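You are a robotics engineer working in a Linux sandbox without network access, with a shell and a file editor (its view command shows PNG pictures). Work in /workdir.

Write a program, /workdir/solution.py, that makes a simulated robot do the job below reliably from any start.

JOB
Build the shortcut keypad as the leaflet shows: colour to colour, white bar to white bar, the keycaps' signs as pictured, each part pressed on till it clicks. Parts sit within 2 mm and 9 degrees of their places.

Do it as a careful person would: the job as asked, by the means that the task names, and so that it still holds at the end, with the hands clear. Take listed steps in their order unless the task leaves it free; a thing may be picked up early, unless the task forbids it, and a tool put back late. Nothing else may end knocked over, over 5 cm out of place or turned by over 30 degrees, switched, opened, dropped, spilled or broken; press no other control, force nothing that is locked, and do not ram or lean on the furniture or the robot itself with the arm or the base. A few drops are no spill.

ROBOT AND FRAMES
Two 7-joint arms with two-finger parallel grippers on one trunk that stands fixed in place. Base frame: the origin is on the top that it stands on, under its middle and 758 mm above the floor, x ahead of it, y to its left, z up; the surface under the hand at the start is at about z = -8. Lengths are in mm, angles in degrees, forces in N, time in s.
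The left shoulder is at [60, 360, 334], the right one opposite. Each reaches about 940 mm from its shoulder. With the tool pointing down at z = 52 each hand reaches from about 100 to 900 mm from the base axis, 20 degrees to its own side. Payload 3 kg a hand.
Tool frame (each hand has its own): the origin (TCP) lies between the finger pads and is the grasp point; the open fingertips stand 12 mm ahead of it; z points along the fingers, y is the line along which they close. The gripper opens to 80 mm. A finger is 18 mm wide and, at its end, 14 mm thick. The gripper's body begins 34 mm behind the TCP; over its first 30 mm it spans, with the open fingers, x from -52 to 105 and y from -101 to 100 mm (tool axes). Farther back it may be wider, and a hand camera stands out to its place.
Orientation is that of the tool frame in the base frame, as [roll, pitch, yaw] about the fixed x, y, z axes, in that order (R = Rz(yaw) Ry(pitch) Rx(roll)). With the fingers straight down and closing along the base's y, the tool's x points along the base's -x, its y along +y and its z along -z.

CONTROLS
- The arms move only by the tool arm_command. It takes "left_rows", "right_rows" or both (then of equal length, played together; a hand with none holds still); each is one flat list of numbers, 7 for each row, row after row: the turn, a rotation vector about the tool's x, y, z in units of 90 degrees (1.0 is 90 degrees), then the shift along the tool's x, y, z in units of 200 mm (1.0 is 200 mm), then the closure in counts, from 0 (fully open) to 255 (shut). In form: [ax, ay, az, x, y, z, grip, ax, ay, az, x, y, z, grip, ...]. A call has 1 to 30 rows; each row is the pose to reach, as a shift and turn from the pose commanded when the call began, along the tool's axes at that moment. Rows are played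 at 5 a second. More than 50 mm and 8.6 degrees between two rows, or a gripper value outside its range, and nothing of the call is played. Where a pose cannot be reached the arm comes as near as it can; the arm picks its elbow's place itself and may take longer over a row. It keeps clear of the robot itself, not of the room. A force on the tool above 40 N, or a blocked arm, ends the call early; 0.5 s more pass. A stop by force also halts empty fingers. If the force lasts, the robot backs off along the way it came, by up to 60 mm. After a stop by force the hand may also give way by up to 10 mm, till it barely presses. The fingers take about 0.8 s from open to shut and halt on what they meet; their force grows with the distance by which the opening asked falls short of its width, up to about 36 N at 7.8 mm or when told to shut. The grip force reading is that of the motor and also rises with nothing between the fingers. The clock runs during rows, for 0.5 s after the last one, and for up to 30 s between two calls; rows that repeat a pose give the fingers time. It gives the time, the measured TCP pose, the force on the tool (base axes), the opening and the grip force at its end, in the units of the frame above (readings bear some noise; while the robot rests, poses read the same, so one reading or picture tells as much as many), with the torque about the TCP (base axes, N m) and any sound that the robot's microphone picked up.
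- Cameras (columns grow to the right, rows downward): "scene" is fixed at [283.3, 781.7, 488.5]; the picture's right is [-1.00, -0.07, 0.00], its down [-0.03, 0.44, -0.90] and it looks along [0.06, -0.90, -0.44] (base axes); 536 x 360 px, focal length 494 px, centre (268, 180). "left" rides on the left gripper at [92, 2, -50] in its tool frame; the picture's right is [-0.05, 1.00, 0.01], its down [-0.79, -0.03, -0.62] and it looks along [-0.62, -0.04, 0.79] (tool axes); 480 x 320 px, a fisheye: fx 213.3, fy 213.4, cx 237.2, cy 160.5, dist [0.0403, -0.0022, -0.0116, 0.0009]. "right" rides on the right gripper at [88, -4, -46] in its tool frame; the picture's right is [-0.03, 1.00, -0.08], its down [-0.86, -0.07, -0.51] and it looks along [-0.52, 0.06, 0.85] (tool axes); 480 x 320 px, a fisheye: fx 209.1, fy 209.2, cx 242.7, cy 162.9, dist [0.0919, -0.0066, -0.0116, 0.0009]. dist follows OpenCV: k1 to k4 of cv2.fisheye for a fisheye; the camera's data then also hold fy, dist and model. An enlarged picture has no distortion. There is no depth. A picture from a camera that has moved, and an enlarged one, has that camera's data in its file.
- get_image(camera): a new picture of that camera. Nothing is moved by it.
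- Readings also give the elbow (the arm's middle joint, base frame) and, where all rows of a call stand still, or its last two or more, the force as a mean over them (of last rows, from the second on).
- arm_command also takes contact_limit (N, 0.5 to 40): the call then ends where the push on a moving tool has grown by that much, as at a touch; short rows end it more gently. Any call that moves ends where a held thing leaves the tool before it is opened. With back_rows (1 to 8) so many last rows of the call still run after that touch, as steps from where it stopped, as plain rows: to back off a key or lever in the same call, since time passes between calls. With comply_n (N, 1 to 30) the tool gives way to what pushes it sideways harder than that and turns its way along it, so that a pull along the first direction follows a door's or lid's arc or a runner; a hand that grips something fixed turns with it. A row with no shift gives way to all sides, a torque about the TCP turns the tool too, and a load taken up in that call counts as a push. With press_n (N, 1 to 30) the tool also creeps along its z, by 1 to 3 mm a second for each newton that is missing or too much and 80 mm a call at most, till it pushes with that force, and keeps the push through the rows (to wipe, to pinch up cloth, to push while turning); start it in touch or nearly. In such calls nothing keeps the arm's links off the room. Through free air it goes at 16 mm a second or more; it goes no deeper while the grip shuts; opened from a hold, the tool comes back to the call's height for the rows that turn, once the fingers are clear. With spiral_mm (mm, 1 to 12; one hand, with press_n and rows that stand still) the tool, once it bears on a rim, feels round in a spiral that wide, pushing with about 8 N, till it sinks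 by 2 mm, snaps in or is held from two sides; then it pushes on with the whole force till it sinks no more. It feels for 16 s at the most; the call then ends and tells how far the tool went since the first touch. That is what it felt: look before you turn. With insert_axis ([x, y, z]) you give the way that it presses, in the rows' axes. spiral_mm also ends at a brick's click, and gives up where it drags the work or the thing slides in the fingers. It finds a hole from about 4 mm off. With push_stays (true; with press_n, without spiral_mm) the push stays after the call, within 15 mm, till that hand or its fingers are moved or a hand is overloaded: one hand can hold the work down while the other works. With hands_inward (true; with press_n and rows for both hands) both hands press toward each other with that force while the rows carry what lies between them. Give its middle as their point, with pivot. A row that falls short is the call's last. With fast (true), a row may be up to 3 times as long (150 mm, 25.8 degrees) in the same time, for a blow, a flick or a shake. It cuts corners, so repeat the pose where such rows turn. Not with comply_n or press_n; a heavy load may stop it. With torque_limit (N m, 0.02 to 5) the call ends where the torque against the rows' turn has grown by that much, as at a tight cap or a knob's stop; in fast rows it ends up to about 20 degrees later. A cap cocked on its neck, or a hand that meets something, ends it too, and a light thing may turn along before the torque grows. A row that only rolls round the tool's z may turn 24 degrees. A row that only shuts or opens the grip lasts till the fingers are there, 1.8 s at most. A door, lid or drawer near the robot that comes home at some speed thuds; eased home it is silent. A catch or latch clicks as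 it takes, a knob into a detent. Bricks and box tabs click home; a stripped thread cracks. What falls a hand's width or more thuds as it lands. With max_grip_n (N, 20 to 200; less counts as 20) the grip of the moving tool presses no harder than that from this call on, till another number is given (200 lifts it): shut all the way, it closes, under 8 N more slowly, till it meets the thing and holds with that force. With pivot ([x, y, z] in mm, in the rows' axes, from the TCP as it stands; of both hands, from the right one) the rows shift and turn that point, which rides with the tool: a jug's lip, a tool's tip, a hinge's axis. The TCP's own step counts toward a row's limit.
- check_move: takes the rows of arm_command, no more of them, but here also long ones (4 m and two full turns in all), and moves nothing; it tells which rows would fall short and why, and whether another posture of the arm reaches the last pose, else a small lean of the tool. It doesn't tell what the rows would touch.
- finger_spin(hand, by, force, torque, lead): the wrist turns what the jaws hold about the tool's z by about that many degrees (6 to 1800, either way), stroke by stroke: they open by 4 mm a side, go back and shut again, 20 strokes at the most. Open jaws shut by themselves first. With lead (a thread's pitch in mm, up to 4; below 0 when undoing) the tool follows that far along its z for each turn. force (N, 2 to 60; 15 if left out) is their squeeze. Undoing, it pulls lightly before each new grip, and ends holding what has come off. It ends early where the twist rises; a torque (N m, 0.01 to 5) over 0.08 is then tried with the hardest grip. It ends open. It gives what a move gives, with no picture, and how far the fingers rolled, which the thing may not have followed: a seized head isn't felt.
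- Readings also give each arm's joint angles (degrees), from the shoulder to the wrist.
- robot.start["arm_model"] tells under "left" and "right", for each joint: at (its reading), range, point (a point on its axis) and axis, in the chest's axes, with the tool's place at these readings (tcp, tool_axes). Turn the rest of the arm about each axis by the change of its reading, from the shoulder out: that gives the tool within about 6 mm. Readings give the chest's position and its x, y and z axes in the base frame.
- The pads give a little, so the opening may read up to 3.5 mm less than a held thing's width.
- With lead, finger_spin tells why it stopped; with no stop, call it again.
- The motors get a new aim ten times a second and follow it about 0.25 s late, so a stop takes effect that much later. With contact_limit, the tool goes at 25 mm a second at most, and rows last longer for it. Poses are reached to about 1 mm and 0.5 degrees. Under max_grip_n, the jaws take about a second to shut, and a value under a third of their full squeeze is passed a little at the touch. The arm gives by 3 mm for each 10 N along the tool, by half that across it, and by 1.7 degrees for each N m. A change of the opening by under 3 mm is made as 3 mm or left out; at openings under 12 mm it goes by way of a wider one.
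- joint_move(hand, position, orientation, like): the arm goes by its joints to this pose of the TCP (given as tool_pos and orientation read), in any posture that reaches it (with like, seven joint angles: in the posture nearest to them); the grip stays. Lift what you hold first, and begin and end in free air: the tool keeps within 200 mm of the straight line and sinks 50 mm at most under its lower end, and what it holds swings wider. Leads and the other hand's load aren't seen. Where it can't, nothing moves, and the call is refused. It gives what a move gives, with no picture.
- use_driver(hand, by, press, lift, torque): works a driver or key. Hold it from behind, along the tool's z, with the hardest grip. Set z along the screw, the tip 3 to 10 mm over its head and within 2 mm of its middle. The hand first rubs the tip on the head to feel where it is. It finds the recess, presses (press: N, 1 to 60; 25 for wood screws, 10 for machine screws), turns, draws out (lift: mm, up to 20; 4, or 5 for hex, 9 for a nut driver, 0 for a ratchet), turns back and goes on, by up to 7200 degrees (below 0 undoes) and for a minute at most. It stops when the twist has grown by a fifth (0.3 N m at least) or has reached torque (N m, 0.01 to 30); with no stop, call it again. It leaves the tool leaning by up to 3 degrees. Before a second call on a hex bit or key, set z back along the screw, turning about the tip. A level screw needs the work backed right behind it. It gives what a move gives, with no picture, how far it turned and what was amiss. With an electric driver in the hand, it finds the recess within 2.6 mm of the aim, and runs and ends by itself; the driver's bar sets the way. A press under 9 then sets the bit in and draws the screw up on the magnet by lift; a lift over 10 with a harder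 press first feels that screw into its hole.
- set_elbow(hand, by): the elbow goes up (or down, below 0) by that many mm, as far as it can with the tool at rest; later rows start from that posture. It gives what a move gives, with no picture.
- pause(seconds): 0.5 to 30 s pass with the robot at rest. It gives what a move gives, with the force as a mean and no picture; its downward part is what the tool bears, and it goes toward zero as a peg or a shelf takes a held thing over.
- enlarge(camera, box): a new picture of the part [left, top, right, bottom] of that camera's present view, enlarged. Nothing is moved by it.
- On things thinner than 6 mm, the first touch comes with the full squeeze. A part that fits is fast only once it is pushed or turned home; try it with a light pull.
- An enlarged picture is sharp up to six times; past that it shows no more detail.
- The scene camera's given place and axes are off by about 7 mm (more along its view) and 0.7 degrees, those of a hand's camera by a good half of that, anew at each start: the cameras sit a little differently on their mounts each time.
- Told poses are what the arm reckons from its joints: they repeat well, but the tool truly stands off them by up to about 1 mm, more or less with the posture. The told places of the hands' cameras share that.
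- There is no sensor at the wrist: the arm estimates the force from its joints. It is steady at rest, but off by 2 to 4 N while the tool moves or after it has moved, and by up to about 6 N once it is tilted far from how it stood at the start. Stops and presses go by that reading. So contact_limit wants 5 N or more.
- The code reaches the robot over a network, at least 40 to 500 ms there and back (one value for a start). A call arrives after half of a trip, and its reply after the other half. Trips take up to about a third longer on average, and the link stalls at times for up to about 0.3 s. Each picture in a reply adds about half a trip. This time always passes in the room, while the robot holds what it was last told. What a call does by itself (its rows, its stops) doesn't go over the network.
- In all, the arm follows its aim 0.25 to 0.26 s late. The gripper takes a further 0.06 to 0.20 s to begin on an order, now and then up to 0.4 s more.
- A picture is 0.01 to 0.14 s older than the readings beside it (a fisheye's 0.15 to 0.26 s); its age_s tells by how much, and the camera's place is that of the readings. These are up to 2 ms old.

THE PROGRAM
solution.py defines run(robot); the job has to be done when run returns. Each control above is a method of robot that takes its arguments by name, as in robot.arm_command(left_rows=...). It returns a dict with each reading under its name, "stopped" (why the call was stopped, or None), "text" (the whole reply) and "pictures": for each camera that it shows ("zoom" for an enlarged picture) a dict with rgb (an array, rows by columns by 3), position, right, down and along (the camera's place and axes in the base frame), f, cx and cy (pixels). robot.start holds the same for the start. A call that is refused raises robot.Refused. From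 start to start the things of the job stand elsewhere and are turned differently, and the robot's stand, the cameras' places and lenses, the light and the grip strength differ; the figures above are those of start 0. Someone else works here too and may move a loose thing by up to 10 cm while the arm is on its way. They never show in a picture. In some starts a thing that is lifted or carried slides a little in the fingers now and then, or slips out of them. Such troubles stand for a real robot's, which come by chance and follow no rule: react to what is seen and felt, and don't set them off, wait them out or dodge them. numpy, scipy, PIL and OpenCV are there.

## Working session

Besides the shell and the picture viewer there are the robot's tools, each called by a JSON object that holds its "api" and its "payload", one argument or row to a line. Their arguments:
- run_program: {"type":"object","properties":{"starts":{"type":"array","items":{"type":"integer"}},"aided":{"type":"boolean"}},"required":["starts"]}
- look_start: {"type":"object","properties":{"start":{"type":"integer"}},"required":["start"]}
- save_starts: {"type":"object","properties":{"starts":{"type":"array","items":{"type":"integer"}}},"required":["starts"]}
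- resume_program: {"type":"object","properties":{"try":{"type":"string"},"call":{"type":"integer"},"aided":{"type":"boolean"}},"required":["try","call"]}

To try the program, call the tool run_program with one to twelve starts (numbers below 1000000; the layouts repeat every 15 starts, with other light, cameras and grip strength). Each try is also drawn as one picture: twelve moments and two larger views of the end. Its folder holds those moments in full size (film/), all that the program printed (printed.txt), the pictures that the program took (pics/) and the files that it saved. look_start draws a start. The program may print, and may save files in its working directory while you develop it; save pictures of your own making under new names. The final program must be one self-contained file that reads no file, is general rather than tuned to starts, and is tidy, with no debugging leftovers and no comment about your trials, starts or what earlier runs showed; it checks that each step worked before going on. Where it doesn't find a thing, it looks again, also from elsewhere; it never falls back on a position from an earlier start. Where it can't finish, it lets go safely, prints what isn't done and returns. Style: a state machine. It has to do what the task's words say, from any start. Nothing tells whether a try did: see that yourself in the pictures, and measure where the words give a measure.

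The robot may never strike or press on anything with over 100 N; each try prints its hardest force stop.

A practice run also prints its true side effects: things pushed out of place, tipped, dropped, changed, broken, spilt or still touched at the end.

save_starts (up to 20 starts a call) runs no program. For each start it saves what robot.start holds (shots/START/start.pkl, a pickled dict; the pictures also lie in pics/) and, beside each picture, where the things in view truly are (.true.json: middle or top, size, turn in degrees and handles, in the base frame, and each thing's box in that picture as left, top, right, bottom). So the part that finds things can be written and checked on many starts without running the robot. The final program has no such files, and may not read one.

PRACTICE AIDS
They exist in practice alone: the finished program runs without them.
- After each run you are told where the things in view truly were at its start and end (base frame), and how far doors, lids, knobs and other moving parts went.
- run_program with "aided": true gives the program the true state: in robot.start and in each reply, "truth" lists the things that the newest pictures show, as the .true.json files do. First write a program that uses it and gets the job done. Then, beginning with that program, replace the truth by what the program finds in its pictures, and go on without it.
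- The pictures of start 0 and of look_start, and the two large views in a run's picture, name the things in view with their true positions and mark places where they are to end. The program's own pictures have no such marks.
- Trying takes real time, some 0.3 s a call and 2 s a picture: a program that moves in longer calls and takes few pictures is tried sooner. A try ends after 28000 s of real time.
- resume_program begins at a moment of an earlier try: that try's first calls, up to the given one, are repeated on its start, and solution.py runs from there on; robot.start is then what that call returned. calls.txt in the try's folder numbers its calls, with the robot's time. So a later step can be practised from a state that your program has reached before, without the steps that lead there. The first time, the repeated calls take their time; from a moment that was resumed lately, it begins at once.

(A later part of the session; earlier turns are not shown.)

```bash
cd /workdir && cat src/i_job.py
```

```text
# ---------------------------------------------------------------- the state machine

PATIENCE = 40
NUDGES = (0, 0.8, -0.8, 0)


class Job:
    """Each state is a method that checks its own work and gives the next state; a Trouble leads to recover."""

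    def __init__(self, robot):
        self.robot = robot
        self.arms = [Arm(robot, side) for side in ("left", "right")]
        self.bench = Bench()
        self.planner = Planner(self.bench, self.arms)
        self.plan = self.held = self.gripped = None
        self.attempt = []
        self.mapped = self.shifted = False
        self.rounds = self.probes = self.pushes = self.surveys = 0

    def run(self):
        state = self.park
        while state:
            try:
                state = state()
            except (Trouble, self.robot.Refused) as trouble:
                print(f"Setback in {state.__name__}: {trouble}")
                self.rounds += 1
                state = None if state == self.finish else self.recover if self.rounds <= PATIENCE else self.finish
        missing = [part.name for part in self.bench.parts if not part.seated]
        print("Not fitted: " + ", ".join(missing) if missing else "The keypad is built.")

    # Helpers

    def move(self, goal, slack=4):
        """Travels to the goal with the fingers, and what they hold, above all the parts."""
        below = self.held[2, 3] if self.arm.holding else FINGERTIP
        floor = 450 if self.arm.pose[2, 3] > 600 else self.bench.level + HEADROOM + below
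        stations = self.planner.route(self.arm, goal, floor)
        if not stations:
            raise Trouble("no way leads there")
        self.arm.go(*stations, slack=slack)
        self.arm.raise_elbow()

    def view_from(self, goals):
        """Travels to the first of these poses that is free and in reach; tells whether there was one."""
        goal = next((goal for goal in goals if self.planner.hand_room(goal) > 20 and self.arm.reaches(goal)), None)
        if goal is not None:
            self.move(goal, slack=45)
        return goal is not None

    def use(self, arm):
        """Makes this arm the working one and parks the other."""
        self.arms[arm is self.arms[0]].park()
        self.arm = arm

    def overlook(self, target, distance, heading, tilt):
        """Takes the camera to look at the target from high up, as nearly so as the arm can."""
        if not self.arm.holding:
            self.arm.opening = 80
        choices = itertools.product((0, 25, -25), (0, 50, 100), (0, 12), (0, 60, -80))
        if not self.view_from(self.arm.aimed(target + (ahead, 0, 0), distance + farther, heading + turn, tilt + lean)
                              for turn, ahead, lean, farther in choices):
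            raise Trouble("no view from above is in reach")

    def close_up(self, part, margin):
        return self.arm.look(around(self.bench.centre(part), norm(part.extent) / 2 + margin))

    def spot_case(self, tops):
        """Checks the likeliest places for the case in enlarged pictures."""
        bench = self.bench
        for _, guess in sorted((case for top in tops for case in top.cases()), key=lambda case: -case[0])[:5]:
            view = self.arm.look(around(guess[:3, 3], 85))
            pose, agreement = bench.find_case(view, guess, 22, range(-27, 28, 3))
            if agreement > SURE:
                bench.place_case(upright(view.on_level(view.project(pose[:3, 3]), bench.level), yaw_of(pose)))
                return True
        return False

    def spot_parts(self, wanted, top):
        """Checks the likeliest places for these parts in enlarged pictures; gives (part, merit, pose)."""
        bench, views, sightings = self.bench, [], []
        for part in wanted:
            spots = [(score, pose[:3, 3]) for score, pose in top.parts(part)]
            for score, spot in sorted(spots, key=lambda spot: -spot[0])[:4 if part.colour else 12]:
                view = next((v for v in views if v.shows(v.project(around(spot, part.extent[0]))).all()), None)
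                if view is None:
                    view = self.arm.look(around(spot + np.clip(top.places.mean((0, 1)) - spot, -35, 35), 80))
                    views.append(view)
                guesses = [upright((*spot[:2], bench.level + 4), yaw) for yaw in range(0, part.period, 30 if part.round else 8)]
                pose, agreement = bench.find(view, part, guesses, part.extent[0] / 2 + 2, STANDING, 4, 0.8)
                merit = agreement - bench.off_colour(view, part, pose) - bench.doubt(part, pose)
                if merit > 0.7 * SURE:
                    sightings.append((part, merit + score / 2, pose))
        return sightings

    def track_held(self):
        """Measures how the part sits in the fingers; unless it has slid, the grip's height counts too."""
        bench, part = self.bench, self.plan.part
        view = self.close_up(part, 6)
        pose, agreement = bench.find_held(view, part, self.held)
        if agreement < SURE:
            raise Trouble(f"the {part.name} is not seen in the fingers")
        sunk = (view.tool @ self.gripped - pose)[2, 3]
        part.pose = bench.levelled(view, part, pose, 0.6 * sunk * (abs(sunk) < 1))
        self.held = inv(view.tool) @ part.pose

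    def case_view(self):
        """A picture of the part and of the case's marks near its seat."""
        bench, part = self.bench, self.plan.part
        marks = bench.case.shape.table[:, :3]
        marks = bench.points(bench.case.pose, marks[norm(marks - part.seat, axis=1) < (85 if part.round else 60)])
        return self.arm.look(np.vstack([marks, around(bench.centre(part), 20)]))

    def goal(self):
        """The tool's pose once the held part is where the plan wants it."""
        plan = self.plan
        return (spun(self.bench.seat(plan.part), plan.yaw) if plan.rest is None else plan.rest) @ inv(self.held)

    def let_go(self):
        part = self.plan.part
        part.pose, self.gripped = self.arm.pose @ self.held, None
        self.arm.ease()
        self.arm.open(self.planner.finger_room(part, part.pose, inv(self.held))[0])
        self.lift()

    def lift(self):
        self.arm.go(at_height(self.arm.pose, max(self.arm.pose[2, 3], self.bench.level + HEADROOM + FINGERTIP + 8)), step=12)

    # States

    def park(self):
        for arm in self.arms[::-1]:
            arm.park()
        return self.choose

    def choose(self):
        """Picks the next thing to do."""
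        bench = self.bench
        part = next((part for part in bench.parts if not part.seated), None)
        self.rounds += 1
        if part is None or self.rounds > PATIENCE:
            return self.finish
        if not bench.case.found:
            return self.scout if bench.case.pose is None else self.find_case
        if not self.mapped:
            return self.map_room
        if not self.arm.mount.calibrated:
            return self.calibrate
        if not part.found:
            return self.survey
        self.plan = self.planner.best(part, self.arm)
        if self.plan.cost > UNSAFE:
            bench.give_up_place(part)
            self.planner.mishaps, self.mapped = [], self.rounds < PATIENCE / 2
            raise Trouble(f"there is no safe way to take the {part.name}")
        return self.prepare

    def scout(self):
        """Looks over the whole desk for the case and the cluster of parts, and picks the arm for them."""
        bench = self.bench
        for side, x, y in ((0, 290, 80), (1, 290, -80), (0, 380, 200), (1, 380, -200)):
            self.use(self.arms[side])
            self.arm.go(self.arm.aimed(np.array([x, y, 0]), 540, 0, 32))
            self.arm.raise_elbow()
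            tops = [TopView(self.arm.look(disc(230, bench.level, x, across)), bench.level) for across in (-330, 0, 330)]
            if not self.spot_case(tops):
                continue
            spots = []
            for part in bench.parts[1:7]:
                seen = [spot for top in tops for spot in top.parts(part) if not alike(spot[1], bench.case.pose, 75, 180)]
                spots += sorted(seen, key=lambda spot: -spot[0])[:5]
            cluster = densest(spots, bench.centre(bench.case))
            for part in bench.parts:
                part.pose, part.expected = frame(cluster), cluster
            work = np.vstack([disc(100, 0, *cluster[:2])] + [bench.seat(part)[:3, 3] for part in bench.parts])
            self.use(min(self.arms, key=lambda arm: max(map(strain, arm.radius(work))) - arm.radius(work).min() / 1000))
            return self.choose
        print("The case was not found.")
        return self.finish

    def map_room(self):
        """Finds the tall things that the hand has to keep off."""
        bench, views = self.bench, []
        target = bench.hub() + (120, -30, 0)
        for offset in ((30, 70, 0), (80, 0, 0), (30, -70, 0), (-10, 10, 0)):
            self.overlook(target + offset, 470, 0, 12)
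            views.append(self.arm.look(oblong(440, 620, bench.level, target[0] + 60, target[1])))
        points = stereo_points(views)
        points = points[(points[:, 2] > bench.level + 34) & np.all([arm.radius(points) > 150 for arm in self.arms], 0)]
        points = points[cKDTree(points).query_ball_point(points, 8, return_length=True) >= 4]
        bench.room, self.mapped = np.unique(np.rint(points / 8), axis=0) * 8, True
        return self.choose

    def find_case(self):
        """Looks for the case around its last place."""
        bench = self.bench
        self.surveys += 1
        centre = bench.centre(bench.case)
        self.overlook((centre + bench.hub()) / 2, 400, (0, 35, -35)[self.surveys % 3], 26)
        if not self.spot_case([TopView(self.arm.look(around(centre, 220)), bench.level)]):
            raise Trouble("the case is not in view")
        return self.carry if self.arm.holding else self.choose

    def calibrate(self):
        """Views the case from all round, which shows how the camera truly sits and how large the kit is."""
        arm, bench, sightings = self.arm, self.bench, []
        easy = bearing(bench.case.pose[:2, 3] - arm.shoulder) + arm.easy_heading
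        arm.opening = 80
        for turn, tilt, distance in ((-120, 0, 250), (-70, 0, 150), (-20, 25, 270), (25, 15, 160), (75, 0, 150), (120, 0, 220)):
            if not self.view_from(arm.aimed(bench.case.pose[:3, 3], away, easy + turn, lean)
                                  for away, lean in ((distance, tilt), (150, 0), (250, 0), (330, 15))):
                continue
            view = arm.look(bench.points(bench.case.pose, 1.2 * MARKS))
            pose, agreement = bench.find_case(view, bench.case.pose, 15, (0, -2.5, 2.5))
            if agreement > SURE:
                sightings.append((view, bench.seen(view, pose)))
                bench.place_case(pose)
        bench.case.found = False
        if len(sightings) < 4:
            raise Trouble("the case was seen from too few sides")
        bench.calibrate(arm.mount, sightings)
        return self.choose if bench.touched else self.touch

    def touch(self):
        """Feels the height of the case's top, which the pictures give only to a millimetre."""
        arm, bench = self.arm, self.bench
        spots = sorted(bench.points(bench.case.pose, [(0, -18, 21), (0, 25, 21)]), key=lambda spot: strain(arm.radius(spot)))
        heading = yaw_of(arm.pose @ DOWN)
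        arm.open(0)
        if self.view_from(tool_pose(spot, heading - turn) for turn in (0, 60, 120, 180) for spot in spots):
            expected, unloaded = bench.level + CASE_TOP[0, 2] + FINGERTIP, arm.force[2]
            arm.rise(expected + 2 - arm.pose[2, 3])
            for _ in range(5):
                before = arm.pose[2, 3]
                arm.rise(-2, step=0.4)
                if arm.force[2] > unloaded + 3 and arm.pose[2, 3] > before - 0.7:
                    bench.correct_height(arm.mount, np.clip(arm.pose[2, 3] - expected, -4, 4))
                    break
            self.lift()
        bench.touched = True
        return self.choose

    def survey(self):
        """Looks from above for the parts whose places aren't known, from another side each time."""
        bench, sightings = self.bench, []
        lost = [part for part in bench.parts if not part.found]
        for _ in range(3):
            wanted = [part for part in lost if not part.found]
            if not wanted:
                break
            centre = np.r_[wanted[0].expected[:2], bench.level]
            self.overlook(centre, 380, (0, 35, -35)[self.surveys % 3], 28)
            top = TopView(self.arm.look(disc(170 + 30 * (self.surveys % 4), bench.level, *centre[:2])), bench.level + 12)
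            sightings += self.spot_parts(wanted, top)
            bench.share_out(lost, sightings)
            self.surveys += 1
        if self.planner.tray is None:
            if sum(part.found for part in bench.parts) < 10:
                for part in bench.parts:
                    part.found = False
                raise Trouble("most parts are not in view")
            self.planner.lay_out_tray()
        return self.choose

    def prepare(self):
        """Makes sure that the plan's arm is ready and reaches both ends."""
        plan = self.plan
        if plan.arm is not self.arm:
            return self.change_arm
        self.held, self.probes, self.pushes = inv(plan.grasp), 0, 0
        pick, place = plan.part.pose @ plan.grasp, self.goal()
        hover = self.bench.level + HEADROOM + plan.grasp[2, 3]
        for stations in ((at_height(pick, hover), pick), (at_height(pick, hover), at_height(place, hover), place)):
            if not self.arm.reaches(*stations):
                self.planner.mishaps.append(Mishap(self.arm, stations[-1], 6, 12))
                return self.choose
        self.attempt = [Mishap(self.arm, pick, 6, 3)]
        return self.approach

    def change_arm(self):
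        self.overlook(self.bench.hub(), 380, 0, 28)
        self.use(self.plan.arm)
        self.overlook(self.bench.hub(), 380, 0, 28)
        return self.choose

    def approach(self):
        """Measures the part from above and again from right over it."""
        arm, bench, part, grasp = self.arm, self.bench, self.plan.part, self.plan.grasp
        arm.opening, planned = self.planner.finger_room(part, part.pose, grasp)[0], part.pose
        for far in (True, False):
            goal = at_height(part.pose @ grasp, bench.level + HEADROOM + FINGERTIP)
            if not far:
                self.move(goal)
            elif not self.view_from(raised(goal, 50) @ frame((-ahead, 0, 0)) for ahead in (50, 25, 0)):
                self.move(goal)
            turns = [wrap(turn, part.period) for turn in range(0, part.period, 7 if far and not part.round else 90)]
            view = self.close_up(part, 22 if far else 4)
            pose, agreement = bench.find_standing(view, part, turns, 18 if far else 3)
            if agreement - bench.off_colour(view, part, pose) / 2 < SURE:
                bench.give_up_place(part)
                raise Trouble(f"the {part.name} is not where it was")
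            part.pose, part.expected = pose, pose[:3, 3]
            if not alike(pose, planned, 5, 12):
                return self.choose
        if alike(pose, bench.seat(part), 15, 180):
            bench.track_case(self.case_view(), 10)
        return self.grip if bench.stand_off(view, part, pose) is None else self.check

    def grip(self):
        arm, part, grasp = self.arm, self.plan.part, self.plan.grasp
        goal, opening = part.pose @ grasp, arm.opening
        arm.centre(goal, 0.6)
        arm.rise(goal[2, 3] - arm.pose[2, 3], contact_limit=5)
        if arm.pose[2, 3] > goal[2, 3] + 1.5:
            self.attempt = [Mishap(arm, spun(goal, turn), 26, 4) for turn in (0, 180)]
            raise Trouble(f"the way down to the {part.name} is blocked")
        arm.grip(self.planner.width(part, grasp))
        if not arm.holding:
            arm.open(opening)
            raise Trouble(f"the fingers missed the {part.name}")
        self.held = self.gripped = inv(arm.pose) @ part.pose
        self.lift()
        return self.carry if self.plan.rest is None else self.set_down

    def carry(self):
        """Takes the part high over its seat and makes sure of it and of the case."""
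        arm, part = self.arm, self.plan.part
        self.move(raised(self.goal(), HEADROOM - part.seat[2]))
        if not arm.holding:
            raise Trouble(f"the {part.name} has left the fingers")
        part.pose = arm.pose @ self.held
        self.bench.track_case(self.case_view(), 6)
        self.track_held()
        if not alike(self.held, inv(self.plan.grasp), 7, 20):
            raise Trouble(f"the {part.name} has slid too far")
        return self.align

    def align(self):
        """Lines the part up just over its seat; after a miss, a little nearer or farther, which pictures tell least."""
        arm, part = self.arm, self.plan.part
        for _ in range(3):
            goal = raised(self.goal(), part.travel + 1.6)
            arm.go(at_height(goal, max(arm.pose[2, 3], goal[2, 3])), goal, step=10)
            part.pose = arm.pose @ self.held
            self.bench.track_case(self.case_view(), 3)
            self.track_held()
            if alike(raised(self.goal(), part.travel + 1.6), arm.pose, 1.5, 2):
                aim = frame((self.goal() @ self.held - part.pose)[:3, 3]) @ arm.pose
                arm.centre(aim @ frame((NUDGES[self.probes], 0, 0)), 0.25)
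                return self.insert
        raise Trouble(f"the {part.name} does not stay in line")

    def insert(self):
        """Lowers the part lightly into its seat; the last try feels round for the way in."""
        arm, part = self.arm, self.plan.part
        seated, arm.clicked = self.goal()[2, 3], False
        self.probes += 1
        last = self.probes == len(NUDGES)
        arm.rise(seated + part.travel - 4 - arm.pose[2, 3])
        if last and arm.pose[2, 3] > seated + part.entry:
            arm.feel()
        if arm.clicked or arm.pose[2, 3] < seated + part.entry:
            return self.press
        arm.ease()
        arm.rise(2)
        if last or not arm.holding:
            raise Trouble(f"the {part.name} does not go in")
        return self.align

    def press(self):
        """Presses the part on, with the hardest grip where its shape bears that."""
        arm = self.arm
        if self.plan.part.kind != "keycap":
            arm.opening = 0
        arm.press(30, self.goal()[2, 3] - 1.2)
        arm.ease()
        return self.slide_case if arm.clicked and arm.opening == 0 and not self.shifted else self.release

    def slide_case(self):
        """Draws the case, by the part just pressed on, to where all its seats can be reached."""
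        arm, bench, start = self.arm, self.bench, self.arm.pose
        shift, self.shifted = self.planner.case_shift(), True
        if shift is not None:
            end = frame(shift + (0, 0, 0.7)) @ start
            arm.play(arm.path(end, end, step=4), contact_limit=12)
            bench.place_case(frame((*(arm.pose - start)[:2, 3], 0)) @ bench.case.pose)
        return self.release

    def release(self):
        self.let_go()
        return self.check

    def check(self):
        """Sees whether the part sits."""
        bench, part = self.bench, self.plan.part
        part.pose, part.expected = bench.seat(part), bench.seat(part)[:3, 3]
        bench.track_case(self.case_view(), 8)
        view = self.close_up(part, 7)
        fits = [bench.settle(view, part, raised(bench.seat(part), height), (2, 2, 2, 0.1, 0.1, 3), (0.7, 0.5, 0.4, 0.4))
                for height in np.arange(0, part.travel, 0.8)]
        pose, agreement = max(fits, key=lambda fit: fit[1])
        height = bench.stand_off(view, part, pose)
        if agreement < (0.9 if self.arm.clicked else 1.2) * SURE or height is None:
            part.found = False
            raise Trouble(f"the {part.name} is not seen on its seat")
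        part.pose = raised(bench.seat(part), height)
        if height > (0.9 if self.arm.clicked else 0.5 if self.pushes else -9):
            return self.push
        part.seated, part.pose = True, bench.seat(part)
        self.rounds = self.surveys = 0
        self.planner.mishaps, self.attempt, bench.decoys = [], [], []
        return self.choose

    def push(self):
        """Presses on the part's top with the shut fingers."""
        arm, bench, part = self.arm, self.bench, self.plan.part
        self.pushes += 1
        if self.pushes > 3:
            raise Trouble(f"the {part.name} does not click")
        top = bench.points(at_height(bench.seat(part), part.pose[2, 3]), (0, 0, part.shape.table[:, 2].max()))
        arm.opening = 0
        arm.go(arm.pose, tool_pose(top + (0, 0, FINGERTIP + 8), yaw_of(arm.pose @ DOWN)) @ frame((0, 4, 0)))
        arm.open(0)
        arm.clicked = False
        arm.rise(-10)
        arm.press(34, arm.pose[2, 3] - part.travel)
        arm.ease()
        self.lift()
        arm.open(30)
        return self.check

    def set_down(self):
        """Stands the held part at the plan's resting place."""
        goal = self.goal()
        self.move(raised(goal, 7))
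        self.arm.rise(-7.3, contact_limit=5)
        self.let_go()
        return self.choose

    def recover(self):
        """Gets the hand clear and empty."""
        arm, plan = self.arm, self.plan
        if self.bench.case.pose is None:
            return self.park
        self.planner.mishaps, self.attempt = self.planner.mishaps + self.attempt, []
        self.lift()
        if arm.holding:
            if not self.bench.case.found and self.rounds < PATIENCE / 2:
                return self.find_case
            if plan.rest is None:
                self.plan = plan._replace(rest=self.planner.resting_place(arm, plan.part, inv(self.held)))
            return self.set_down
        if self.gripped is not None:
            plan.part.expected, plan.part.found, self.gripped = arm.pose[:3, 3], False, None
        return self.choose

    def finish(self):
        """Lets go of anything held and takes the hand well clear."""
        arm = self.arm
        if arm.holding:
            arm.rise(self.bench.level - 20 - arm.pose[2, 3], contact_limit=5)
            arm.open(arm.gap + 8)
        arm.rise(max(self.bench.level + 110 - arm.pose[2, 3], 0), step=20)
        if self.bench.case.pose is not None:
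            self.overlook(self.bench.hub(), 380, 0, 28)


def run(robot):
    Job(robot).run()
```

```bash
cd /workdir && cat src/f_arm.py src/h_plan.py
```

```text
# ---------------------------------------------------------------- arms

DOWN = np.diag([-1.0, 1.0, -1.0, 1.0])
FINGERTIP = 12.0
WRIST = 207.0
STIFFNESS = 3.3


def tool_pose(position, heading, tilt=0.0):
    """Fingers down, the camera looking toward heading; a tilt turns its look further down."""
    return upright(position, heading) @ frame(turn=(0, tilt, 0)) @ DOWN


class Trouble(Exception):
    """A step did not work out."""


class Arm:
    def __init__(self, robot, side):
        self.robot, self.side = robot, side
        self.reading = robot.start
        model = robot.start["arm_model"][side]
        self.root = np.add(robot.start["chest position"], model["point"][0])
        self.shoulder = self.root[:2]
        self.wrist_sense = np.sign(model["axis"][6][2])
        self.easy_heading = np.mean(model["range"][6]) * self.wrist_sense
        self.lens = robot.start["pictures"][side]
        self.mount = Mount(inv(self.pose) @ camera_pose(self.lens))
        self.opening = self.gap
        self.clicked = self.holding = False

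    @property
    def pose(self):
        pose = frame(self.reading[self.side + "_tool_pos"])
        pose[:3, :3] = Rotation.from_euler("xyz", self.reading[self.side + "_orientation"], degrees=True).as_matrix()
        return pose

    @property
    def gap(self):
        return self.reading[self.side + "_finger_gap"]

    @property
    def force(self):
        return np.array(self.reading[self.side + "_wrist_force"])

    def radius(self, point):
        return norm(point[..., :2] - self.shoulder, axis=-1)

    def handy(self, point):
        """The nearest place (x, y) over which the hand can rise and turn freely."""
        return self.shoulder + unit(point[:2] - self.shoulder) * np.clip(self.radius(point), 330, 600)

    def slack(self, tool):
        """By how much (mm) this pose lies within reach, neither too near the shoulder nor too far from it."""
        x, y, z = apply(inv(tool), self.root) + (0, 0, WRIST)
        return min(norm((x, y, z * (1.57 if z < 0 else 1.2))) - 258, 660 - np.hypot(np.hypot(x, y) - 88, z))

    def twist(self, pose):
        """How far the wrist is turned from the middle of its range at this pose."""
        return wrap(yaw_of(pose @ DOWN) - bearing(pose[:2, 3] - self.shoulder) - self.easy_heading)

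    def path(self, *stations, step=35.0, turn=8.0):
        """Poses from here through the stations, within the wrist's range and clear of the arm's own foot."""
        twist = self.reading[self.side + "_joint angles"][6] * self.wrist_sense - self.easy_heading
        ends, poses = [], []
        for pose in (self.pose,) + stations:
            change = wrap(self.twist(pose) - twist)
            twist = self.twist(pose) if ends and abs(change) > 20 else twist + change
            heading = bearing(pose[:2, 3] - self.shoulder) + self.easy_heading + twist
            ends.append(np.r_[pose[:3, 3], heading, turn_of(upright((0, 0, 0), -heading) @ pose @ DOWN)])
        for start, end in zip(ends, ends[1:]):
            span = end - start
            count = int(max(norm(span[:3]) / step, norm(span[3:]) / turn)) + 1
            closest = min(self.radius(start), self.radius(end), 300)
            for now in start + np.outer(np.arange(1, count + 1) / count, span):
                now[:2] = self.shoulder + unit(now[:2] - self.shoulder) * max(self.radius(now), closest)
                poses.append(upright(now[:3], now[3]) @ frame(turn=now[4:]) @ DOWN)
        return poses

    def rows(self, poses):
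        back, closure = inv(self.pose), round(255 * (1 - np.clip(self.opening, 0, 80) / 80))
        numbers, last = [], np.zeros(3)
        for step in back @ np.array(poses):
            turn = turn_of(step)
            last = min(turn, turn - 360 * unit(turn), key=lambda either: norm(either - last))
            numbers += [float(v) for v in (*last / 90, *step[:3, 3] / 200, closure)]
        return {self.side + "_rows": numbers}

    def note(self, reading):
        self.reading = reading
        self.clicked |= any(word in str(reading.get("heard")) for word in ("snap", "click"))
        self.holding &= self.gap > self.opening + 0.5 and "left the tool" not in str(reading["stopped"])

    def play(self, poses, **options):
        """Plays the poses as rows; gives the reason if they were stopped."""
        for first in range(0, len(poses) - 1, 29):
            self.note(self.robot.arm_command(**self.rows(poses[first:first + 30]), **options))
            if self.reading["stopped"]:
                break
        return self.reading["stopped"]

    def reaches(self, *stations):
        """Whether the arm can pass through these poses from where it is."""
        poses = self.path(*stations)
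        try:
            return "short" not in self.robot.check_move(**self.rows(poses[::-(len(poses) // 30 + 1)][::-1]))["text"]
        except self.robot.Refused:
            return False

    def go(self, *stations, step=35.0, slack=4):
        """Moves through free air by way of these poses and settles at the last, within slack mm and degrees."""
        goal = stations[-1]
        for way in (stations, (goal,)):
            stopped = self.play(self.path(*way, goal, step=step))
            if stopped:
                raise Trouble(stopped)
            if alike(self.pose, goal, slack, slack):
                return
            if not alike(self.pose, goal, 20, 10):
                break
        raise Trouble("the arm fell short of its pose")

    def raise_elbow(self):
        """Brings the elbow back up if it has swung out to the side."""
        wrist = apply(self.pose, (0, 0, -WRIST))
        elbow = np.subtract(self.reading[self.side + "_elbow"][:2], self.shoulder)
        if self.radius(wrist) > 330 and abs(elbow @ (unit(wrist[:2] - self.shoulder)[::-1] * (1, -1))) > 80:
            with suppress(self.robot.Refused):
                self.note(self.robot.set_elbow(hand=self.side, by=300))

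    def centre(self, goal, tolerance):
        """Brings the tool right over the goal by little hops, as the motors ignore smaller moves."""
        for _ in range(3):
            if norm((self.pose - goal)[:2, 3]) < tolerance:
                break
            over = at_height(goal, self.pose[2, 3])
            self.go(raised(over, 2), over)

    def rise(self, by, step=None, give=False, **options):
        """Goes up (or down) in short rows, giving way to a push from the side if told so; gives the reason of a stop."""
        aside = 0.1 * max(norm(self.force[:2]) - 3, 0) * unit(self.force[:2]) * give
        end = frame((*aside, by)) @ self.pose
        return self.play(self.path(end, end, step=step or max(1.0, abs(by) / 8)), **options)

    def feel(self):
        """Feels round for the way in, and pushes in lightly."""
        self.play([self.pose] * 6, press_n=12, spiral_mm=2, insert_axis=[float(v) for v in -self.pose[2, :3]])

    def press(self, force, lowest):
        """Pushes straight down, harder by steps, till something clicks or this force or height is reached."""
        for _ in range(11):
            missing = force - self.force[2]
            if self.clicked or missing < 2 or self.pose[2, 3] < lowest:
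                break
            if self.rise(-np.clip(missing, 4, 7) / STIFFNESS, give=True):
                break

    def ease(self):
        """Takes the push off."""
        for _ in range(3):
            if self.force[2] > 5:
                self.rise((self.force[2] - 1) / STIFFNESS)

    def open(self, opening):
        self.opening, self.holding = opening, False
        self.play([self.pose] * 2)

    def grip(self, width):
        """Closes no further than a firm hold takes, so that nothing is squeezed out of the fingers."""
        self.open(0.79 * width)
        self.holding = self.opening + 0.8 < self.gap < width + 2

    def look(self, points):
        """An enlarged picture that shows these points."""
        local = apply(inv(self.pose @ self.mount.true), points)
        local[:, 2] = np.maximum(local[:, 2], 0.5 * norm(local[:, :2], axis=1))
        lens, size = self.lens, np.array(self.lens["rgb"].shape[1::-1])
        matrix = np.array([[lens["f"], 0, lens["cx"]], [0, lens["fy"], lens["cy"]], [0, 0, 1]])
        pixels = cv2.fisheye.projectPoints(local[None], np.zeros(3), np.zeros(3), matrix,
                                           np.array(lens["dist"], float))[0][0]
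        low = np.clip(pixels.min(0), 0, size - 40)
        high = np.clip(pixels.max(0), low + 40, size)
        reply = self.robot.enlarge(camera=self.side, box=[int(v) for v in (*low, *high)])
        return View(reply["pictures"]["zoom"], self.mount, self.gap)

    def aimed(self, target, distance, heading, tilt):
        """The tool pose at which the camera looks at the target from this distance."""
        camera = tool_pose((0, 0, 0), heading, tilt) @ self.mount.true
        return tool_pose(target - camera[:3, 3] - distance * camera[:3, 2], heading, tilt)

    def park(self):
        """Goes high over the shoulder, out of the other arm's way."""
        parked = tool_pose((self.shoulder[0] + 150, self.shoulder[1], 700), 0)
        if not alike(self.pose, parked, 60, 60):
            high = tool_pose((*self.handy(self.pose[:3, 3]), 520), yaw_of(self.pose @ DOWN))
            self.go(high, high, parked, slack=60)


# ---------------------------------------------------------------- planning

# Boxes in the tool's frame around the gripper's body, the camera and the wrist.
HAND = np.array([[[-45, -102, -200], [32, 102, -34]], [[20, -22, -200], [120, 22, -38]], [[-60, -85, -400], [85, 85, -110]]])
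# How near the robot lets the tool come to its mast, by the angle between the mast and the tool's heading.
KEEP_OFF = np.array([[0, 35, 50, 70, 90, 110, 132, 152, 180], [83, 85, 103, 123, 131, 127, 104, 127, 137]])
HEADROOM = 25.0
LEAN = 12.0
ARM_CHANGE, UNSAFE = 6.0, 50.0

# grasp: the tool's pose in the part's frame. A plan ends on the seat, turned by yaw, or else at a resting place.
Plan = namedtuple("Plan", "cost arm part grasp yaw rest")
# A tool pose that has failed: those within the angle of it cost more from then on.
Mishap = namedtuple("Mishap", "arm tool angle cost")


def clearance(tool, boxes, points):
    """The least distance of the points from boxes that ride on the tool; below zero inside."""
    local = apply(inv(tool), points)[:, None]
    beyond = np.maximum(boxes[:, 0] - local, local - boxes[:, 1])
    return (norm(beyond.clip(0), axis=2) + beyond.max(2).clip(max=0)).min(initial=99)


def strain(radius):
    """What it costs an arm to work at this distance from its shoulder."""
    return (max(290 - radius, 0) / 50) ** 2 + (max(radius - 680, 0) / 40) ** 2


class Planner:
    def __init__(self, bench, arms):
        self.bench, self.arms = bench, arms
        self.mishaps = []
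        self.tray = None

    def width(self, part, grasp):
        return np.ptp(part.shape.corners @ grasp[:3, 1]) * self.bench.size + 2 * part.shape.table[:, 16].max()

    def finger_room(self, part, pose, grasp):
        """The opening for this grasp, and the room that it leaves between the fingers and other things."""
        bench, tool, shut = self.bench, pose @ grasp, self.width(part, grasp) / 2
        near = [other for other in bench.parts if other is not part and other.found and alike(other.pose, pose, 80, 180)]
        points = np.vstack([bench.points(other.pose, other.shape.table[:, :3]) for other in near]
                           + [bench.points(bench.case.pose, CASE_RIM)])
        points = points[points[:, 2] > apply(tool, oblong(18, 18, FINGERTIP))[:, 2].min()]
        for margin in (4.5, 3.2, 2.0):
            half = shut + margin
            fingers = np.array([[[-9, shut, -60], [9, half + 14, 12]], [[-9, -half - 14, -60], [9, -shut, 12]],
                                [[-12, -half - 32, -60], [12, half + 32, -14]]])
            room = clearance(tool, fingers, points)
            if room > margin - 1:
                break
        return 2 * half, room

    def hand_room(self, tool):
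        room = self.bench.room
        return clearance(tool, HAND, room[norm(room[:, :2] - tool[:2, 3], axis=1) < 260])

    def body_room(self, tool):
        """How far the hand is from where the robot stops it, at its mast and at the thicker feet of its arms."""
        posts = np.array([(0, 0)] + [arm.shoulder for arm in self.arms])
        toward = posts - apply(tool, [(0, 0, -50), (0, 0, -150)])[:, None, :2]
        return (norm(toward, axis=2) - (0, 74, 74) - np.interp(abs(wrap(bearing(toward.T).T - yaw_of(tool @ DOWN))), *KEEP_OFF)).min()

    def cost(self, arm, part, pose, grasp):
        """How awkward it is to hold the part at this pose with this grasp."""
        tool = pose @ grasp
        slack = arm.slack(at_height(tool, self.bench.level + HEADROOM + grasp[2, 3]))
        cost = sum((max(25 - margin, 0) / 14) ** 2 + 10 * (margin < 2) for margin in (slack, self.body_room(tool)))
        cost += 0.6 * (arm.twist(tool) / 150) ** 8 + max(1.5 * tool[2, 0], -4 * tool[2, 0])
        cost += sum(m.cost for m in self.mishaps if m.arm is arm and alike(tool, m.tool, 12, m.angle))
        if cost > UNSAFE:
            return cost
        cost += (max(3 - self.finger_room(part, pose, grasp)[1], 0) / 1.5) ** 3
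        room = self.hand_room(tool)
        return cost + (max(30 - room, 0) / 14) ** 3 + UNSAFE * (room < 0)

    def grasps(self, part):
        """Upright and leaning grasps. Pads flat on a keycap's slopes would shoot it out, so upright ones take its corners."""
        grasps = []
        for heading in range(0, 360, min(part.period, 90)):
            hold = upright((0, 0, part.hold * self.bench.size), heading)
            grasps += [hold @ tool_pose((0, 0, FINGERTIP), turn) for turn in ((-37, 37) if part.kind == "keycap" else (0,))]
            grasps += [hold @ tool_pose((way * part.tip, 0, 0), 0, way * LEAN) @ frame((way * 9, 0, -FINGERTIP)) for way in (1, -1)]
        return grasps

    def endings(self, arm, part, grasp):
        """(cost, yaw) of the best way to seat the part with this grasp."""
        seat, endings = self.bench.seat(part), []
        for yaw in range(0, 360, part.period):
            ahead = apply(inv(spun(seat, yaw) @ grasp), self.bench.points(self.bench.case.pose, (0, -20, 0)))
            blind = max(-ahead[0], 0) / 60
            endings.append((self.cost(arm, part, spun(seat, yaw), grasp) + blind ** 2, yaw))
        return min(endings)

    def free_spots(self, part):
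        """Places among the parts' first ones that lie far from all others."""
        others = np.array([other.pose[:3, 3] for other in self.bench.parts if other is not part])
        room = np.minimum(cKDTree(others[:, :2]).query(self.tray[:, :2])[0], 50)
        room -= 0.05 * norm(self.tray - self.tray.mean(0), axis=1)
        spots = []
        for spot in self.tray[np.argsort(-room)]:
            if len(spots) < 5 and all(norm(spot - other) > 30 for other in spots):
                spots.append(spot)
        return spots

    def resting_place(self, arm, part, grasp):
        now = yaw_of(arm.pose @ inv(grasp))
        rests = [upright(spot, now + yaw) for spot in self.free_spots(part)[:3] for yaw in range(0, 360, 45)]
        return min(rests, key=lambda rest: round(self.cost(arm, part, rest, grasp)))

    def lay_out_tray(self):
        """Notes the flat stretch on which the parts stand, but for the display's holder."""
        display, *places = [part.pose[:3, 3] for part in self.bench.parts if part.found or part.kind == "display"]
        z = np.median(places, axis=0)[2]
        places = np.array([place[:2] for place in places if abs(place[2] - z) < 8])
        grid = np.array(list(itertools.product(*(np.arange(a, b, 4.0) for a, b in zip(places.min(0), places.max(0))))))
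        walls = ConvexHull(places).equations
        grid = grid[((grid @ walls[:, :2].T + walls[:, 2]).max(1) < -8) & (norm(grid - display[:2], axis=1) > 60)]
        self.tray = np.c_[grid, np.full(len(grid), z)]

    def plans(self, part, working):
        """Ways to seat the part straight away, and ways to stand it somewhere handier first."""
        options = [(arm, grasp) for arm in self.arms for grasp in self.grasps(part)]
        picks = [self.cost(arm, part, part.pose, grasp) + ARM_CHANGE * (arm is not working) for arm, grasp in options]
        endings = [self.endings(arm, part, grasp) for arm, grasp in options]
        direct = [Plan(pick + cost, arm, part, grasp, yaw, None)
                  for (arm, grasp), pick, (cost, yaw) in zip(options, picks, endings)]
        if min(plan.cost for plan in direct) < min(picks) + min(endings)[0] + 3 and min(picks) < 6:
            return direct, []
        relays = []
        for spot, yaw in itertools.product(self.free_spots(part), range(0, part.period, 30)):
            rest = upright(spot, yaw)
            there = [self.cost(arm, part, rest, grasp) for arm, grasp in options]
            for (arm, grasp), pick, drop in zip(options, picks, there):
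                onward = min(again + cost + ARM_CHANGE * (other is not arm)
                             for (other, _), again, (cost, _) in zip(options, there, endings))
                relays.append(Plan(3 + pick + drop + onward, arm, part, grasp, None, rest))
        return direct, relays

    def clearing(self, part, working):
        """Ways to move the part's nearest neighbour away, each with what the part then costs."""
        loose = [other for other in self.bench.parts if other is not part and other.found and not other.seated]
        other = min(loose, key=lambda other: norm(other.pose[:3, 3] - part.pose[:3, 3]), default=None)
        if other is None or not alike(other.pose, part.pose, 45, 180):
            return []
        other.found = False
        onward = min(plan.cost for plans in self.plans(part, working) for plan in plans)
        other.found = True
        picks = [(self.cost(working, other, other.pose, grasp), grasp) for grasp in self.grasps(other)]
        rests = [upright(spot, yaw) for spot in self.free_spots(other) for yaw in range(0, 360, 45)
                 if norm(spot - part.pose[:3, 3]) > 45]
        pick, grasp = min(picks, key=lambda pick: pick[0])
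        return [Plan(4 + pick + self.cost(working, other, rest, grasp) + onward, working, other, grasp, None, rest)
                for rest in rests]

    def best(self, part, working):
        direct, relays = self.plans(part, working)
        return min(direct + relays + (self.clearing(part, working) if relays else []), key=lambda plan: plan.cost)

    def case_shift(self):
        """A short slide of the case along the parts' board, if its seats lie too close to an arm's foot; else None."""
        bench = self.bench
        seats = np.array([bench.seat(part)[:3, 3] for part in bench.parts])
        along = np.cross(unit((bench.centre(bench.case) - self.tray.mean(0)) * (1, 1, 0)), (0, 0, 38))

        def cramped(shift):
            return sum(max(200 - radius, 0) for arm in self.arms for radius in arm.radius(seats + shift))

        return min(along, -along, key=cramped) if cramped(0) > 30 else None

    def route(self, arm, goal, floor):
        """Stations to the goal that keep the tool over the floor height and the hand off what stands about."""
        start = arm.pose
        enough, routes = min(22, self.hand_room(start), self.hand_room(goal)) - 2, []
        detours = [[]] + [[arm.handy(place)] for place in (self.bench.hub(), start[:3, 3], goal[:3, 3])]
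        for extra, detour in itertools.product((0, 60, 140, 300), detours):
            up, over = (at_height(pose, max(pose[2, 3], floor + extra)) for pose in (start, goal))
            between = [frame((*(place - pose[:2, 3]), 0)) @ pose for place in detour for pose in (up, over)]
            stations = [up, up] * bool(up[2, 3] > start[2, 3] + 1) + between + [over, over, goal]
            room = min(self.hand_room(pose) for pose in arm.path(*stations))
            if room >= enough and arm.reaches(*stations):
                return stations
            if min(enough, 0) < room < enough:
                routes.append((room, stations))
        return next((stations for _, stations in sorted(routes, key=lambda r: -r[0]) if arm.reaches(*stations)), None)
```

```bash
cd /workdir && cat src/g_bench.py src/c_kit.py
```

```text
# ---------------------------------------------------------------- what is known of the desk

SURE, CLEAR = 0.5, 0.75
STANDING = (5, 5, 3, 0.1, 0.1, 10)
LOOSE = (5, 5, 5, 3, 3, 5)


def best(fits):
    return max(fits, key=lambda fit: fit[1])


class Bench:
    def __init__(self):
        self.case = Thing("case", case_shape())
        self.parts = leaflet_steps()
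        self.size = 1.0
        self.level = 15.0
        self.touched = False
        self.room = np.zeros((0, 3))
        self.decoys = []
        self.paints = {colour: chroma_of(colour) for colour in SOCKETS}

    def points(self, pose, nominal):
        return apply(pose, np.multiply(nominal, self.size))

    def centre(self, thing):
        return self.points(thing.pose, thing.middle)

    def seat(self, part):
        return self.case.pose @ frame(part.seat * self.size)

    def hub(self):
        """The middle of the work."""
        places = np.array([self.centre(thing) for thing in self.parts + [self.case]])
        return (places.min(0) + places.max(0)) / 2

    def place_case(self, pose):
        self.case.pose, self.case.found = upright(pose[:3, 3], yaw_of(pose)), True
        for part in self.parts:
            if part.seated:
                part.pose = self.seat(part)

    def seen(self, view, pose):
        return inv(view.camera) @ pose @ scaled(self.size)

    def blockers(self, view, thing):
        """The fingers and the other parts in the view."""
        others = [part for part in self.parts if part.found and part is not thing
                  and view.shows(view.project(self.centre(part)), -250)]
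        return [(finger_shape(view.gap), inv(view.mount.true))] + [(p.shape, self.seen(view, p.pose)) for p in others]

    def settle(self, view, thing, guess, spread, reaches=(1.2, 0.7, 0.4, 0.4)):
        """The pose near the guess that fits the view, and how well (0 to 1)."""
        spread = np.array(spread, float)
        if thing is not self.case and thing.round:
            spread[5] = 0.01
        x, (agreement,) = refine([(view, thing.shape, self.blockers(view, thing))],
                                 lambda x: [self.seen(view, guess @ frame(x[:3], x[3:]))], np.zeros(6), spread, reaches)
        return guess @ frame(x[:3], x[3:]), agreement

    def find(self, view, thing, guesses, reach, spread, tries=1, grain=0.7):
        """Like settle, for the best of many guesses that may be up to reach mm off; a tie goes to the first guess."""
        ranked = search(view, thing.shape, [self.seen(view, guess) for guess in guesses], reach, grain,
                        self.blockers(view, thing))
        starts = []
        for _, index, shift in ranked:
            if len(starts) < tries and not any(alike(guesses[index], start, np.inf, 40) for start in starts):
                middle = self.points(guesses[index], thing.shape.table[:, :3].mean(0))
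                starts.append(frame(view.on_level(view.project(middle) + shift, middle[2]) - middle) @ guesses[index])
        fits = [self.settle(view, thing, start, spread, (1.7 * grain, grain, 0.5, 0.4)) for start in starts]
        fits.append(self.settle(view, thing, guesses[0], spread, (0.7, 0.5, 0.4)))
        return max(fits, key=lambda fit: fit[1] + 0.04 * alike(fit[0], guesses[0], np.inf, 20))

    def levelled(self, view, thing, pose, by):
        """The pose moved along the line of sight till it is higher by this much."""
        middle = self.points(pose, thing.shape.table[:, :3].mean(0))
        sight = middle - view.camera[:3, 3]
        return frame(sight * by / sight[2]) @ pose

    def fathom(self, view, part, pose, spread):
        """Settles the part from several distances, as its outline tells that least."""
        return best(self.settle(view, part, self.levelled(view, part, pose, by), spread, (0.8, 0.6, 0.4, 0.4))
                    for by in (0, -0.8, 0.8, -1.8, 1.8))

    def find_standing(self, view, part, turns, reach):
        """The part near its last pose, on whichever level it stands."""
        fits, floors = [], self.level + self.size * np.array(FLOORS)
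        for z in (part.pose[2, 3], *floors):
            if not fits or best(fits)[1] < CLEAR:
                fits.append(self.find(view, part, [at_height(spun(part.pose, turn), z) for turn in turns], reach, STANDING, 4))
        pose, agreement = self.fathom(view, part, best(fits)[0], STANDING)
        error = min(floors - pose[2, 3], key=abs)
        pose = self.levelled(view, part, pose, error * (abs(error) < 1.8))
        return upright(pose[:3, 3], yaw_of(pose)), agreement

    def find_held(self, view, part, held):
        """The part in the fingers, in which it may have slid and swung from its pose held."""
        fits = [self.settle(view, part, view.tool @ held, LOOSE)]
        if fits[0][1] < CLEAR + 0.1:
            pads = frame((0, 0, FINGERTIP - 2))
            fits += [self.settle(view, part, view.tool @ pads @ frame((x, 0, z), (0, swing, 0)) @ inv(pads) @ held, LOOSE)
                     for x in (-4, -2, 0, 2, 4) for z in (0, 2.5) for swing in (-18, -9, 0, 9, 18)]
        return self.fathom(view, part, best(fits)[0], LOOSE)

    def off_colour(self, view, part, pose):
        """What it costs the fit that the hue at this pose is not that of the part's socket."""
        if not part.colour:
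            return 0
        chroma = Outline(view, part.shape, self.seen(view, pose), self.blockers(view, part)).chroma(part.colour)
        wanted = self.paints[part.colour]
        return (norm(chroma - wanted * np.clip(chroma @ wanted / (wanted @ wanted), 0.4, 2)) / 0.6) ** 2

    def give_up_place(self, part):
        part.found = False
        self.decoys.append(part.pose)

    def doubt(self, part, pose):
        """What it costs a sighting to lie far from where the part should be, or where one has proved false."""
        return (norm((pose[:3, 3] - part.expected)[:2]) / 400) ** 2 + 0.1 * sum(alike(pose, d, 12, 180) for d in self.decoys)

    def share_out(self, parts, sightings):
        """Gives each of the parts a place of its own from the sightings, (part, merit, pose), where there is one."""
        taken = [other.pose for other in self.parts if other.found and other not in parts]
        places, merits, poses = [], np.zeros((len(parts), len(sightings))), {}
        for part, merit, pose in sorted(sightings, key=lambda sighting: sighting[1]):
            if not any(alike(pose, other, 10, 180) for other in taken):
                column = next((k for k, place in enumerate(places) if alike(place, pose, 10, 180)), len(places))
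                places[column:column + 1] = [pose]
                merits[parts.index(part), column], poses[part, column] = merit, pose
        columns = dict(zip(*linear_sum_assignment(-merits)))
        for row, part in enumerate(parts):
            part.found = (part, columns.get(row)) in poses
            part.pose = poses.get((part, columns.get(row)), part.pose)

    def find_case(self, view, guess, reach, yaws):
        """The case near a rough guess, whatever its distance."""
        sight = guess[:3, 3] - view.camera[:3, 3]
        guesses = [frame(sight * farther) @ spun(guess, yaw) for yaw in yaws for farther in np.linspace(-0.12, 0.12, 9)]
        pose, _ = self.find(view, self.case, guesses, reach, (20, 20, 20, 0.5, 0.5, 5), grain=1.2)
        return self.settle(view, self.case, pose, (20, 20, 20, 1, 1, 5))

    def track_case(self, view, reach):
        """Updates the case from a close view; it counts as lost if it isn't within reach mm."""
        pose, agreement = self.find(view, self.case, [at_height(self.case.pose, self.level)], reach,
                                    (3, 3, 0.03, 0.02, 0.02, 2))
        if agreement < SURE:
            self.case.found = False
            raise Trouble("the case is not where it was")
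        self.place_case(pose)

    def calibrate(self, mount, sightings):
        """Finds the camera's true mount and the case's pose and size from (view, the case in that camera's frame)."""
        views, guess, sample = [view for view, _ in sightings], self.case.pose, self.case.shape.table[::10, :3]
        spread = np.r_[4, 4, 4, 0.5, 0.5, 0.5, 15, 15, 15, 9, 5, [0.3, 0.3, 0.3, 0.05, 0.05, 0.05] * len(views)]

        def poses_of(x):
            case = guess @ upright(x[6:9], x[9]) @ scaled(1 + x[10] / 100)
            return [inv(view.tool @ frame(play[:3], play[3:]) @ mount.told @ frame(x[:3], x[3:6])) @ case
                    for view, play in zip(views, x[11:].reshape(-1, 6))]

        def misfit(x):
            offsets = [view.pixels(apply(pose, sample)) - view.pixels(apply(sighted, sample))
                       for pose, (view, sighted) in zip(poses_of(x), sightings)]
            return np.r_[3 * np.ravel(offsets), x / spread]

        x = least_squares(misfit, np.zeros(len(spread)), x_scale=spread, max_nfev=20).x
        terms = [(view, self.case.shape, self.blockers(view, self.case)) for view in views]
        x, agreements = refine(terms, poses_of, x, spread, (0.6, 0.4))
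        if min(agreements) < 0.8 * SURE or abs(x[11:]).max() > 1.5:
            raise Trouble("the views of the case disagree")
        mount.true, mount.calibrated = mount.told @ frame(x[:3], x[3:6]), True
        self.size = 1 + x[10] / 100
        self.place_case(guess @ upright(x[6:9], x[9]))
        outlines = [Outline(view, shape, pose, blockers) for (view, shape, blockers), pose in zip(terms, poses_of(x))]
        if self.touched:
            felt, self.level = self.level, self.case.pose[2, 3]
            self.correct_height(mount, felt - self.level)
        else:
            self.level = self.case.pose[2, 3]
            self.paints = {colour: np.median([outline.chroma(colour) for outline in outlines], 0) for colour in SOCKETS}

    def correct_height(self, mount, error):
        mount.true = raised(mount.true, -error)
        self.level += error
        self.place_case(raised(self.case.pose, error))

    def stand_off(self, view, part, pose):
        """How far a part seen at this pose has yet to go into its seat; None if it hasn't entered it."""
        seat = self.seat(part)
        middle = self.points(pose, part.middle)
        sight, offset = unit(middle - view.camera[:3, 3]), middle - self.points(seat, part.middle)
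        offset -= sight * np.clip(offset[:2] @ sight[:2] / (sight[:2] @ sight[:2]), -2.5, 2.5)
        turn = inv(seat) @ pose
        turned = max(tilt_of(turn), 0 if part.round else abs(wrap(yaw_of(turn), part.period)))
        return offset[2] if norm(offset[:2]) < 1.2 and turned < 8 and offset[2] < part.entry else None


# ---------------------------------------------------------------- the kit
# Sizes are nominal (mm); the kit's true size is measured. The case's frame lies in its printed marks, on the
# green socket, with x toward the knobs. A part's frame lies in its foot and is parallel to it once the part sits.

SOCKETS = {"yellow": (31.0, 0.0), "green": (0.0, 0.0), "red": (-31.0, 0.0),
           "purple": (31.0, -40.68), "orange": (0.0, -40.68), "blue": (-31.0, -40.68)}
SLOT = (0.0, 39.6)
SHAFTS = ((72.66, 25.18), (72.66, -31.01))
FLOORS = (3.6, -0.3, -20.3, 10.1)  # the parts' board, the case's top, the desk, a seated switch's top
MARKS = oblong(92, 114, 0, 0, 1)
CASE_TOP = oblong(144.9, 119.6, -0.3, 21.4, -4.09)
CASE_RIM = np.vstack([*np.linspace(CASE_TOP, np.roll(CASE_TOP, 1, 0), 30), *(disc(3, 12, *xy, 8) for xy in SHAFTS)])


def case_shape():
    shape = Shape(3.1)
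    for colour, (x, y) in SOCKETS.items():
        shape.mark(oblong(22.75, 22.75, 0, x, y), (colour, "dark"))
        shape.mark(oblong(17.93, 17.93, 0, x, y), ("dark", colour))
        shape.mark(oblong(8.8, 2.8, 0, x, y + 14.05), ("white", "dark"))
    shape.mark(oblong(15.6, 2.8, 0, 0, 52.79), ("white", "dark"))
    shape.solid([CASE_TOP - (0, 0, 20), CASE_TOP], edges=False)
    for x, y in SHAFTS:
        shape.solid([disc(3.2, z, x, y, 8) for z in (-0.3, 12.56)], edges=False)
    return shape


def switch_shape(colour):
    shape = Shape(1.37)
    shape.solid([oblong(15.19, 15.19, 4.7), oblong(15.19, 15.19, 9.71), oblong(11.95, 11.95, 11.29)], (colour,))
    shape.solid([oblong(5.88, 5.88, 11.29), oblong(5.88, 5.88, 14.26), oblong(4.44, 4.44, 14.94)], creases=True)
    shape.solid([oblong(13.59, 13.59, z) for z in (0, 4.7)], edges=False)
    shape.mark(oblong(11.95, 11.95, 11.29))
    shape.mark(cross(3.81, 0.91, 15.1), ("black", colour))
    shape.mark(oblong(8.76, 2.4, 11.45, 0, 4.64), ("white", colour))
    shape.mark(apply(frame((0, 7.7, 7.42), (-90, 0, 0)), oblong(8.9, 3.55, 0)), ("white", colour))
    return shape


def cap_shape(colour):
    shape, z = Shape(1.27), 11.11
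    shape.solid([oblong(15.36, 15.36, 0.44), oblong(12.47, 12.47, 10.02)], (colour,), 1.0)
    signs = {"red": [oblong(5.89, 5.89, z)], "green": [np.array([[-2.17, -2.99, z], [2.81, 0, z], [-2.17, 2.99, z]])],
             "yellow": [oblong(2.07, 6.34, z, x) for x in (-1.93, 1.93)], "blue": [oblong(7.82, 2.0, z)],
             "orange": [cross(7.85, 2.04, z)], "purple": [disc(3.22, z, sides=20)]}
    for sign in signs[colour]:
        shape.mark(sign, ("white", colour))
    return shape


def knob_shape():
    shape = Shape(1.5)
    shape.solid([disc(10.2, 0), disc(10.2, 14.71), disc(9.37, 15.52)], creases=True)
    return shape


def display_shape():
    shape = Shape(1.63)
    shape.solid([oblong(39.47, 18.33, z) for z in (6.77, 13.93)], None, 0.5, True)
    shape.solid([oblong(23.0, 5.6, z) for z in (0, 6.3)], edges=False)
    shape.mark(oblong(15.52, 2.77, 14.8, 0, 6.98), ("white", "dark"))
    shape.mark(oblong(34.92, 12.21, 14.8, 0, -1.73))
    return shape


def finger_shape(gap):
    shape = Shape(1.0)
    for side in (-1, 1):
        pad = [oblong(20, 15, z, 0, side * (gap / 2 + 7)) for z in (12.5, -6)]
        shape.solid(pad, edges=False)
        shape.solid([pad[1], oblong(26, 24, -36, 0, side * (gap / 2 + 30))], edges=False)
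    return shape


class Thing:
    """Something with an edge model; pose is where it was last seen, found whether that still holds."""

    def __init__(self, name, shape):
        self.name, self.shape = name, shape
        self.extent = np.ptp(shape.corners, axis=0)
        self.middle = shape.corners.min(0) + self.extent / 2
        self.pose = None
        self.found = False


class Part(Thing):
    """seat: its foot's place in the case's frame; period: the turn after which it looks the same;
    hold: the fingertips' height over its foot; tip: how far past its middle a leaning pad's lower corner lies;
    travel: how far it goes in from the first possible touch; entry: how far, once it is surely past the rim."""

    def __init__(self, kind, colour, shape, seat, period, hold, tip, travel):
        super().__init__(f"{colour} {kind}" if colour else kind, shape)
        self.kind, self.colour = kind, colour
        self.seat, self.period, self.hold, self.tip = np.array(seat), period, hold, tip
        self.travel, self.entry = travel, 0.88 * travel - 0.8
        self.round = period < 90
        self.seated = False
        self.expected = None


def leaflet_steps():
    """The parts in the leaflet's order: display, switches and keycaps row by row, knobs."""
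    periods = {"green": 360, "yellow": 180, "blue": 180}
    return ([Part("display", None, display_shape(), (*SLOT, -6.1), 360, 7.6, 7.5, 5.8)]
            + [Part("switch", c, switch_shape(c), (*xy, -4.9), 360, 6.4, 5, 4.6) for c, xy in SOCKETS.items()]
            + [Part("keycap", c, cap_shape(c), (*xy, 6.8), periods.get(c, 90), 1.2, 0.8, 3.5) for c, xy in SOCKETS.items()]
            + [Part("knob", None, knob_shape(), (*xy, 2.45), 30, 7.0, 8.8, 10.3) for xy in SHAFTS])
```

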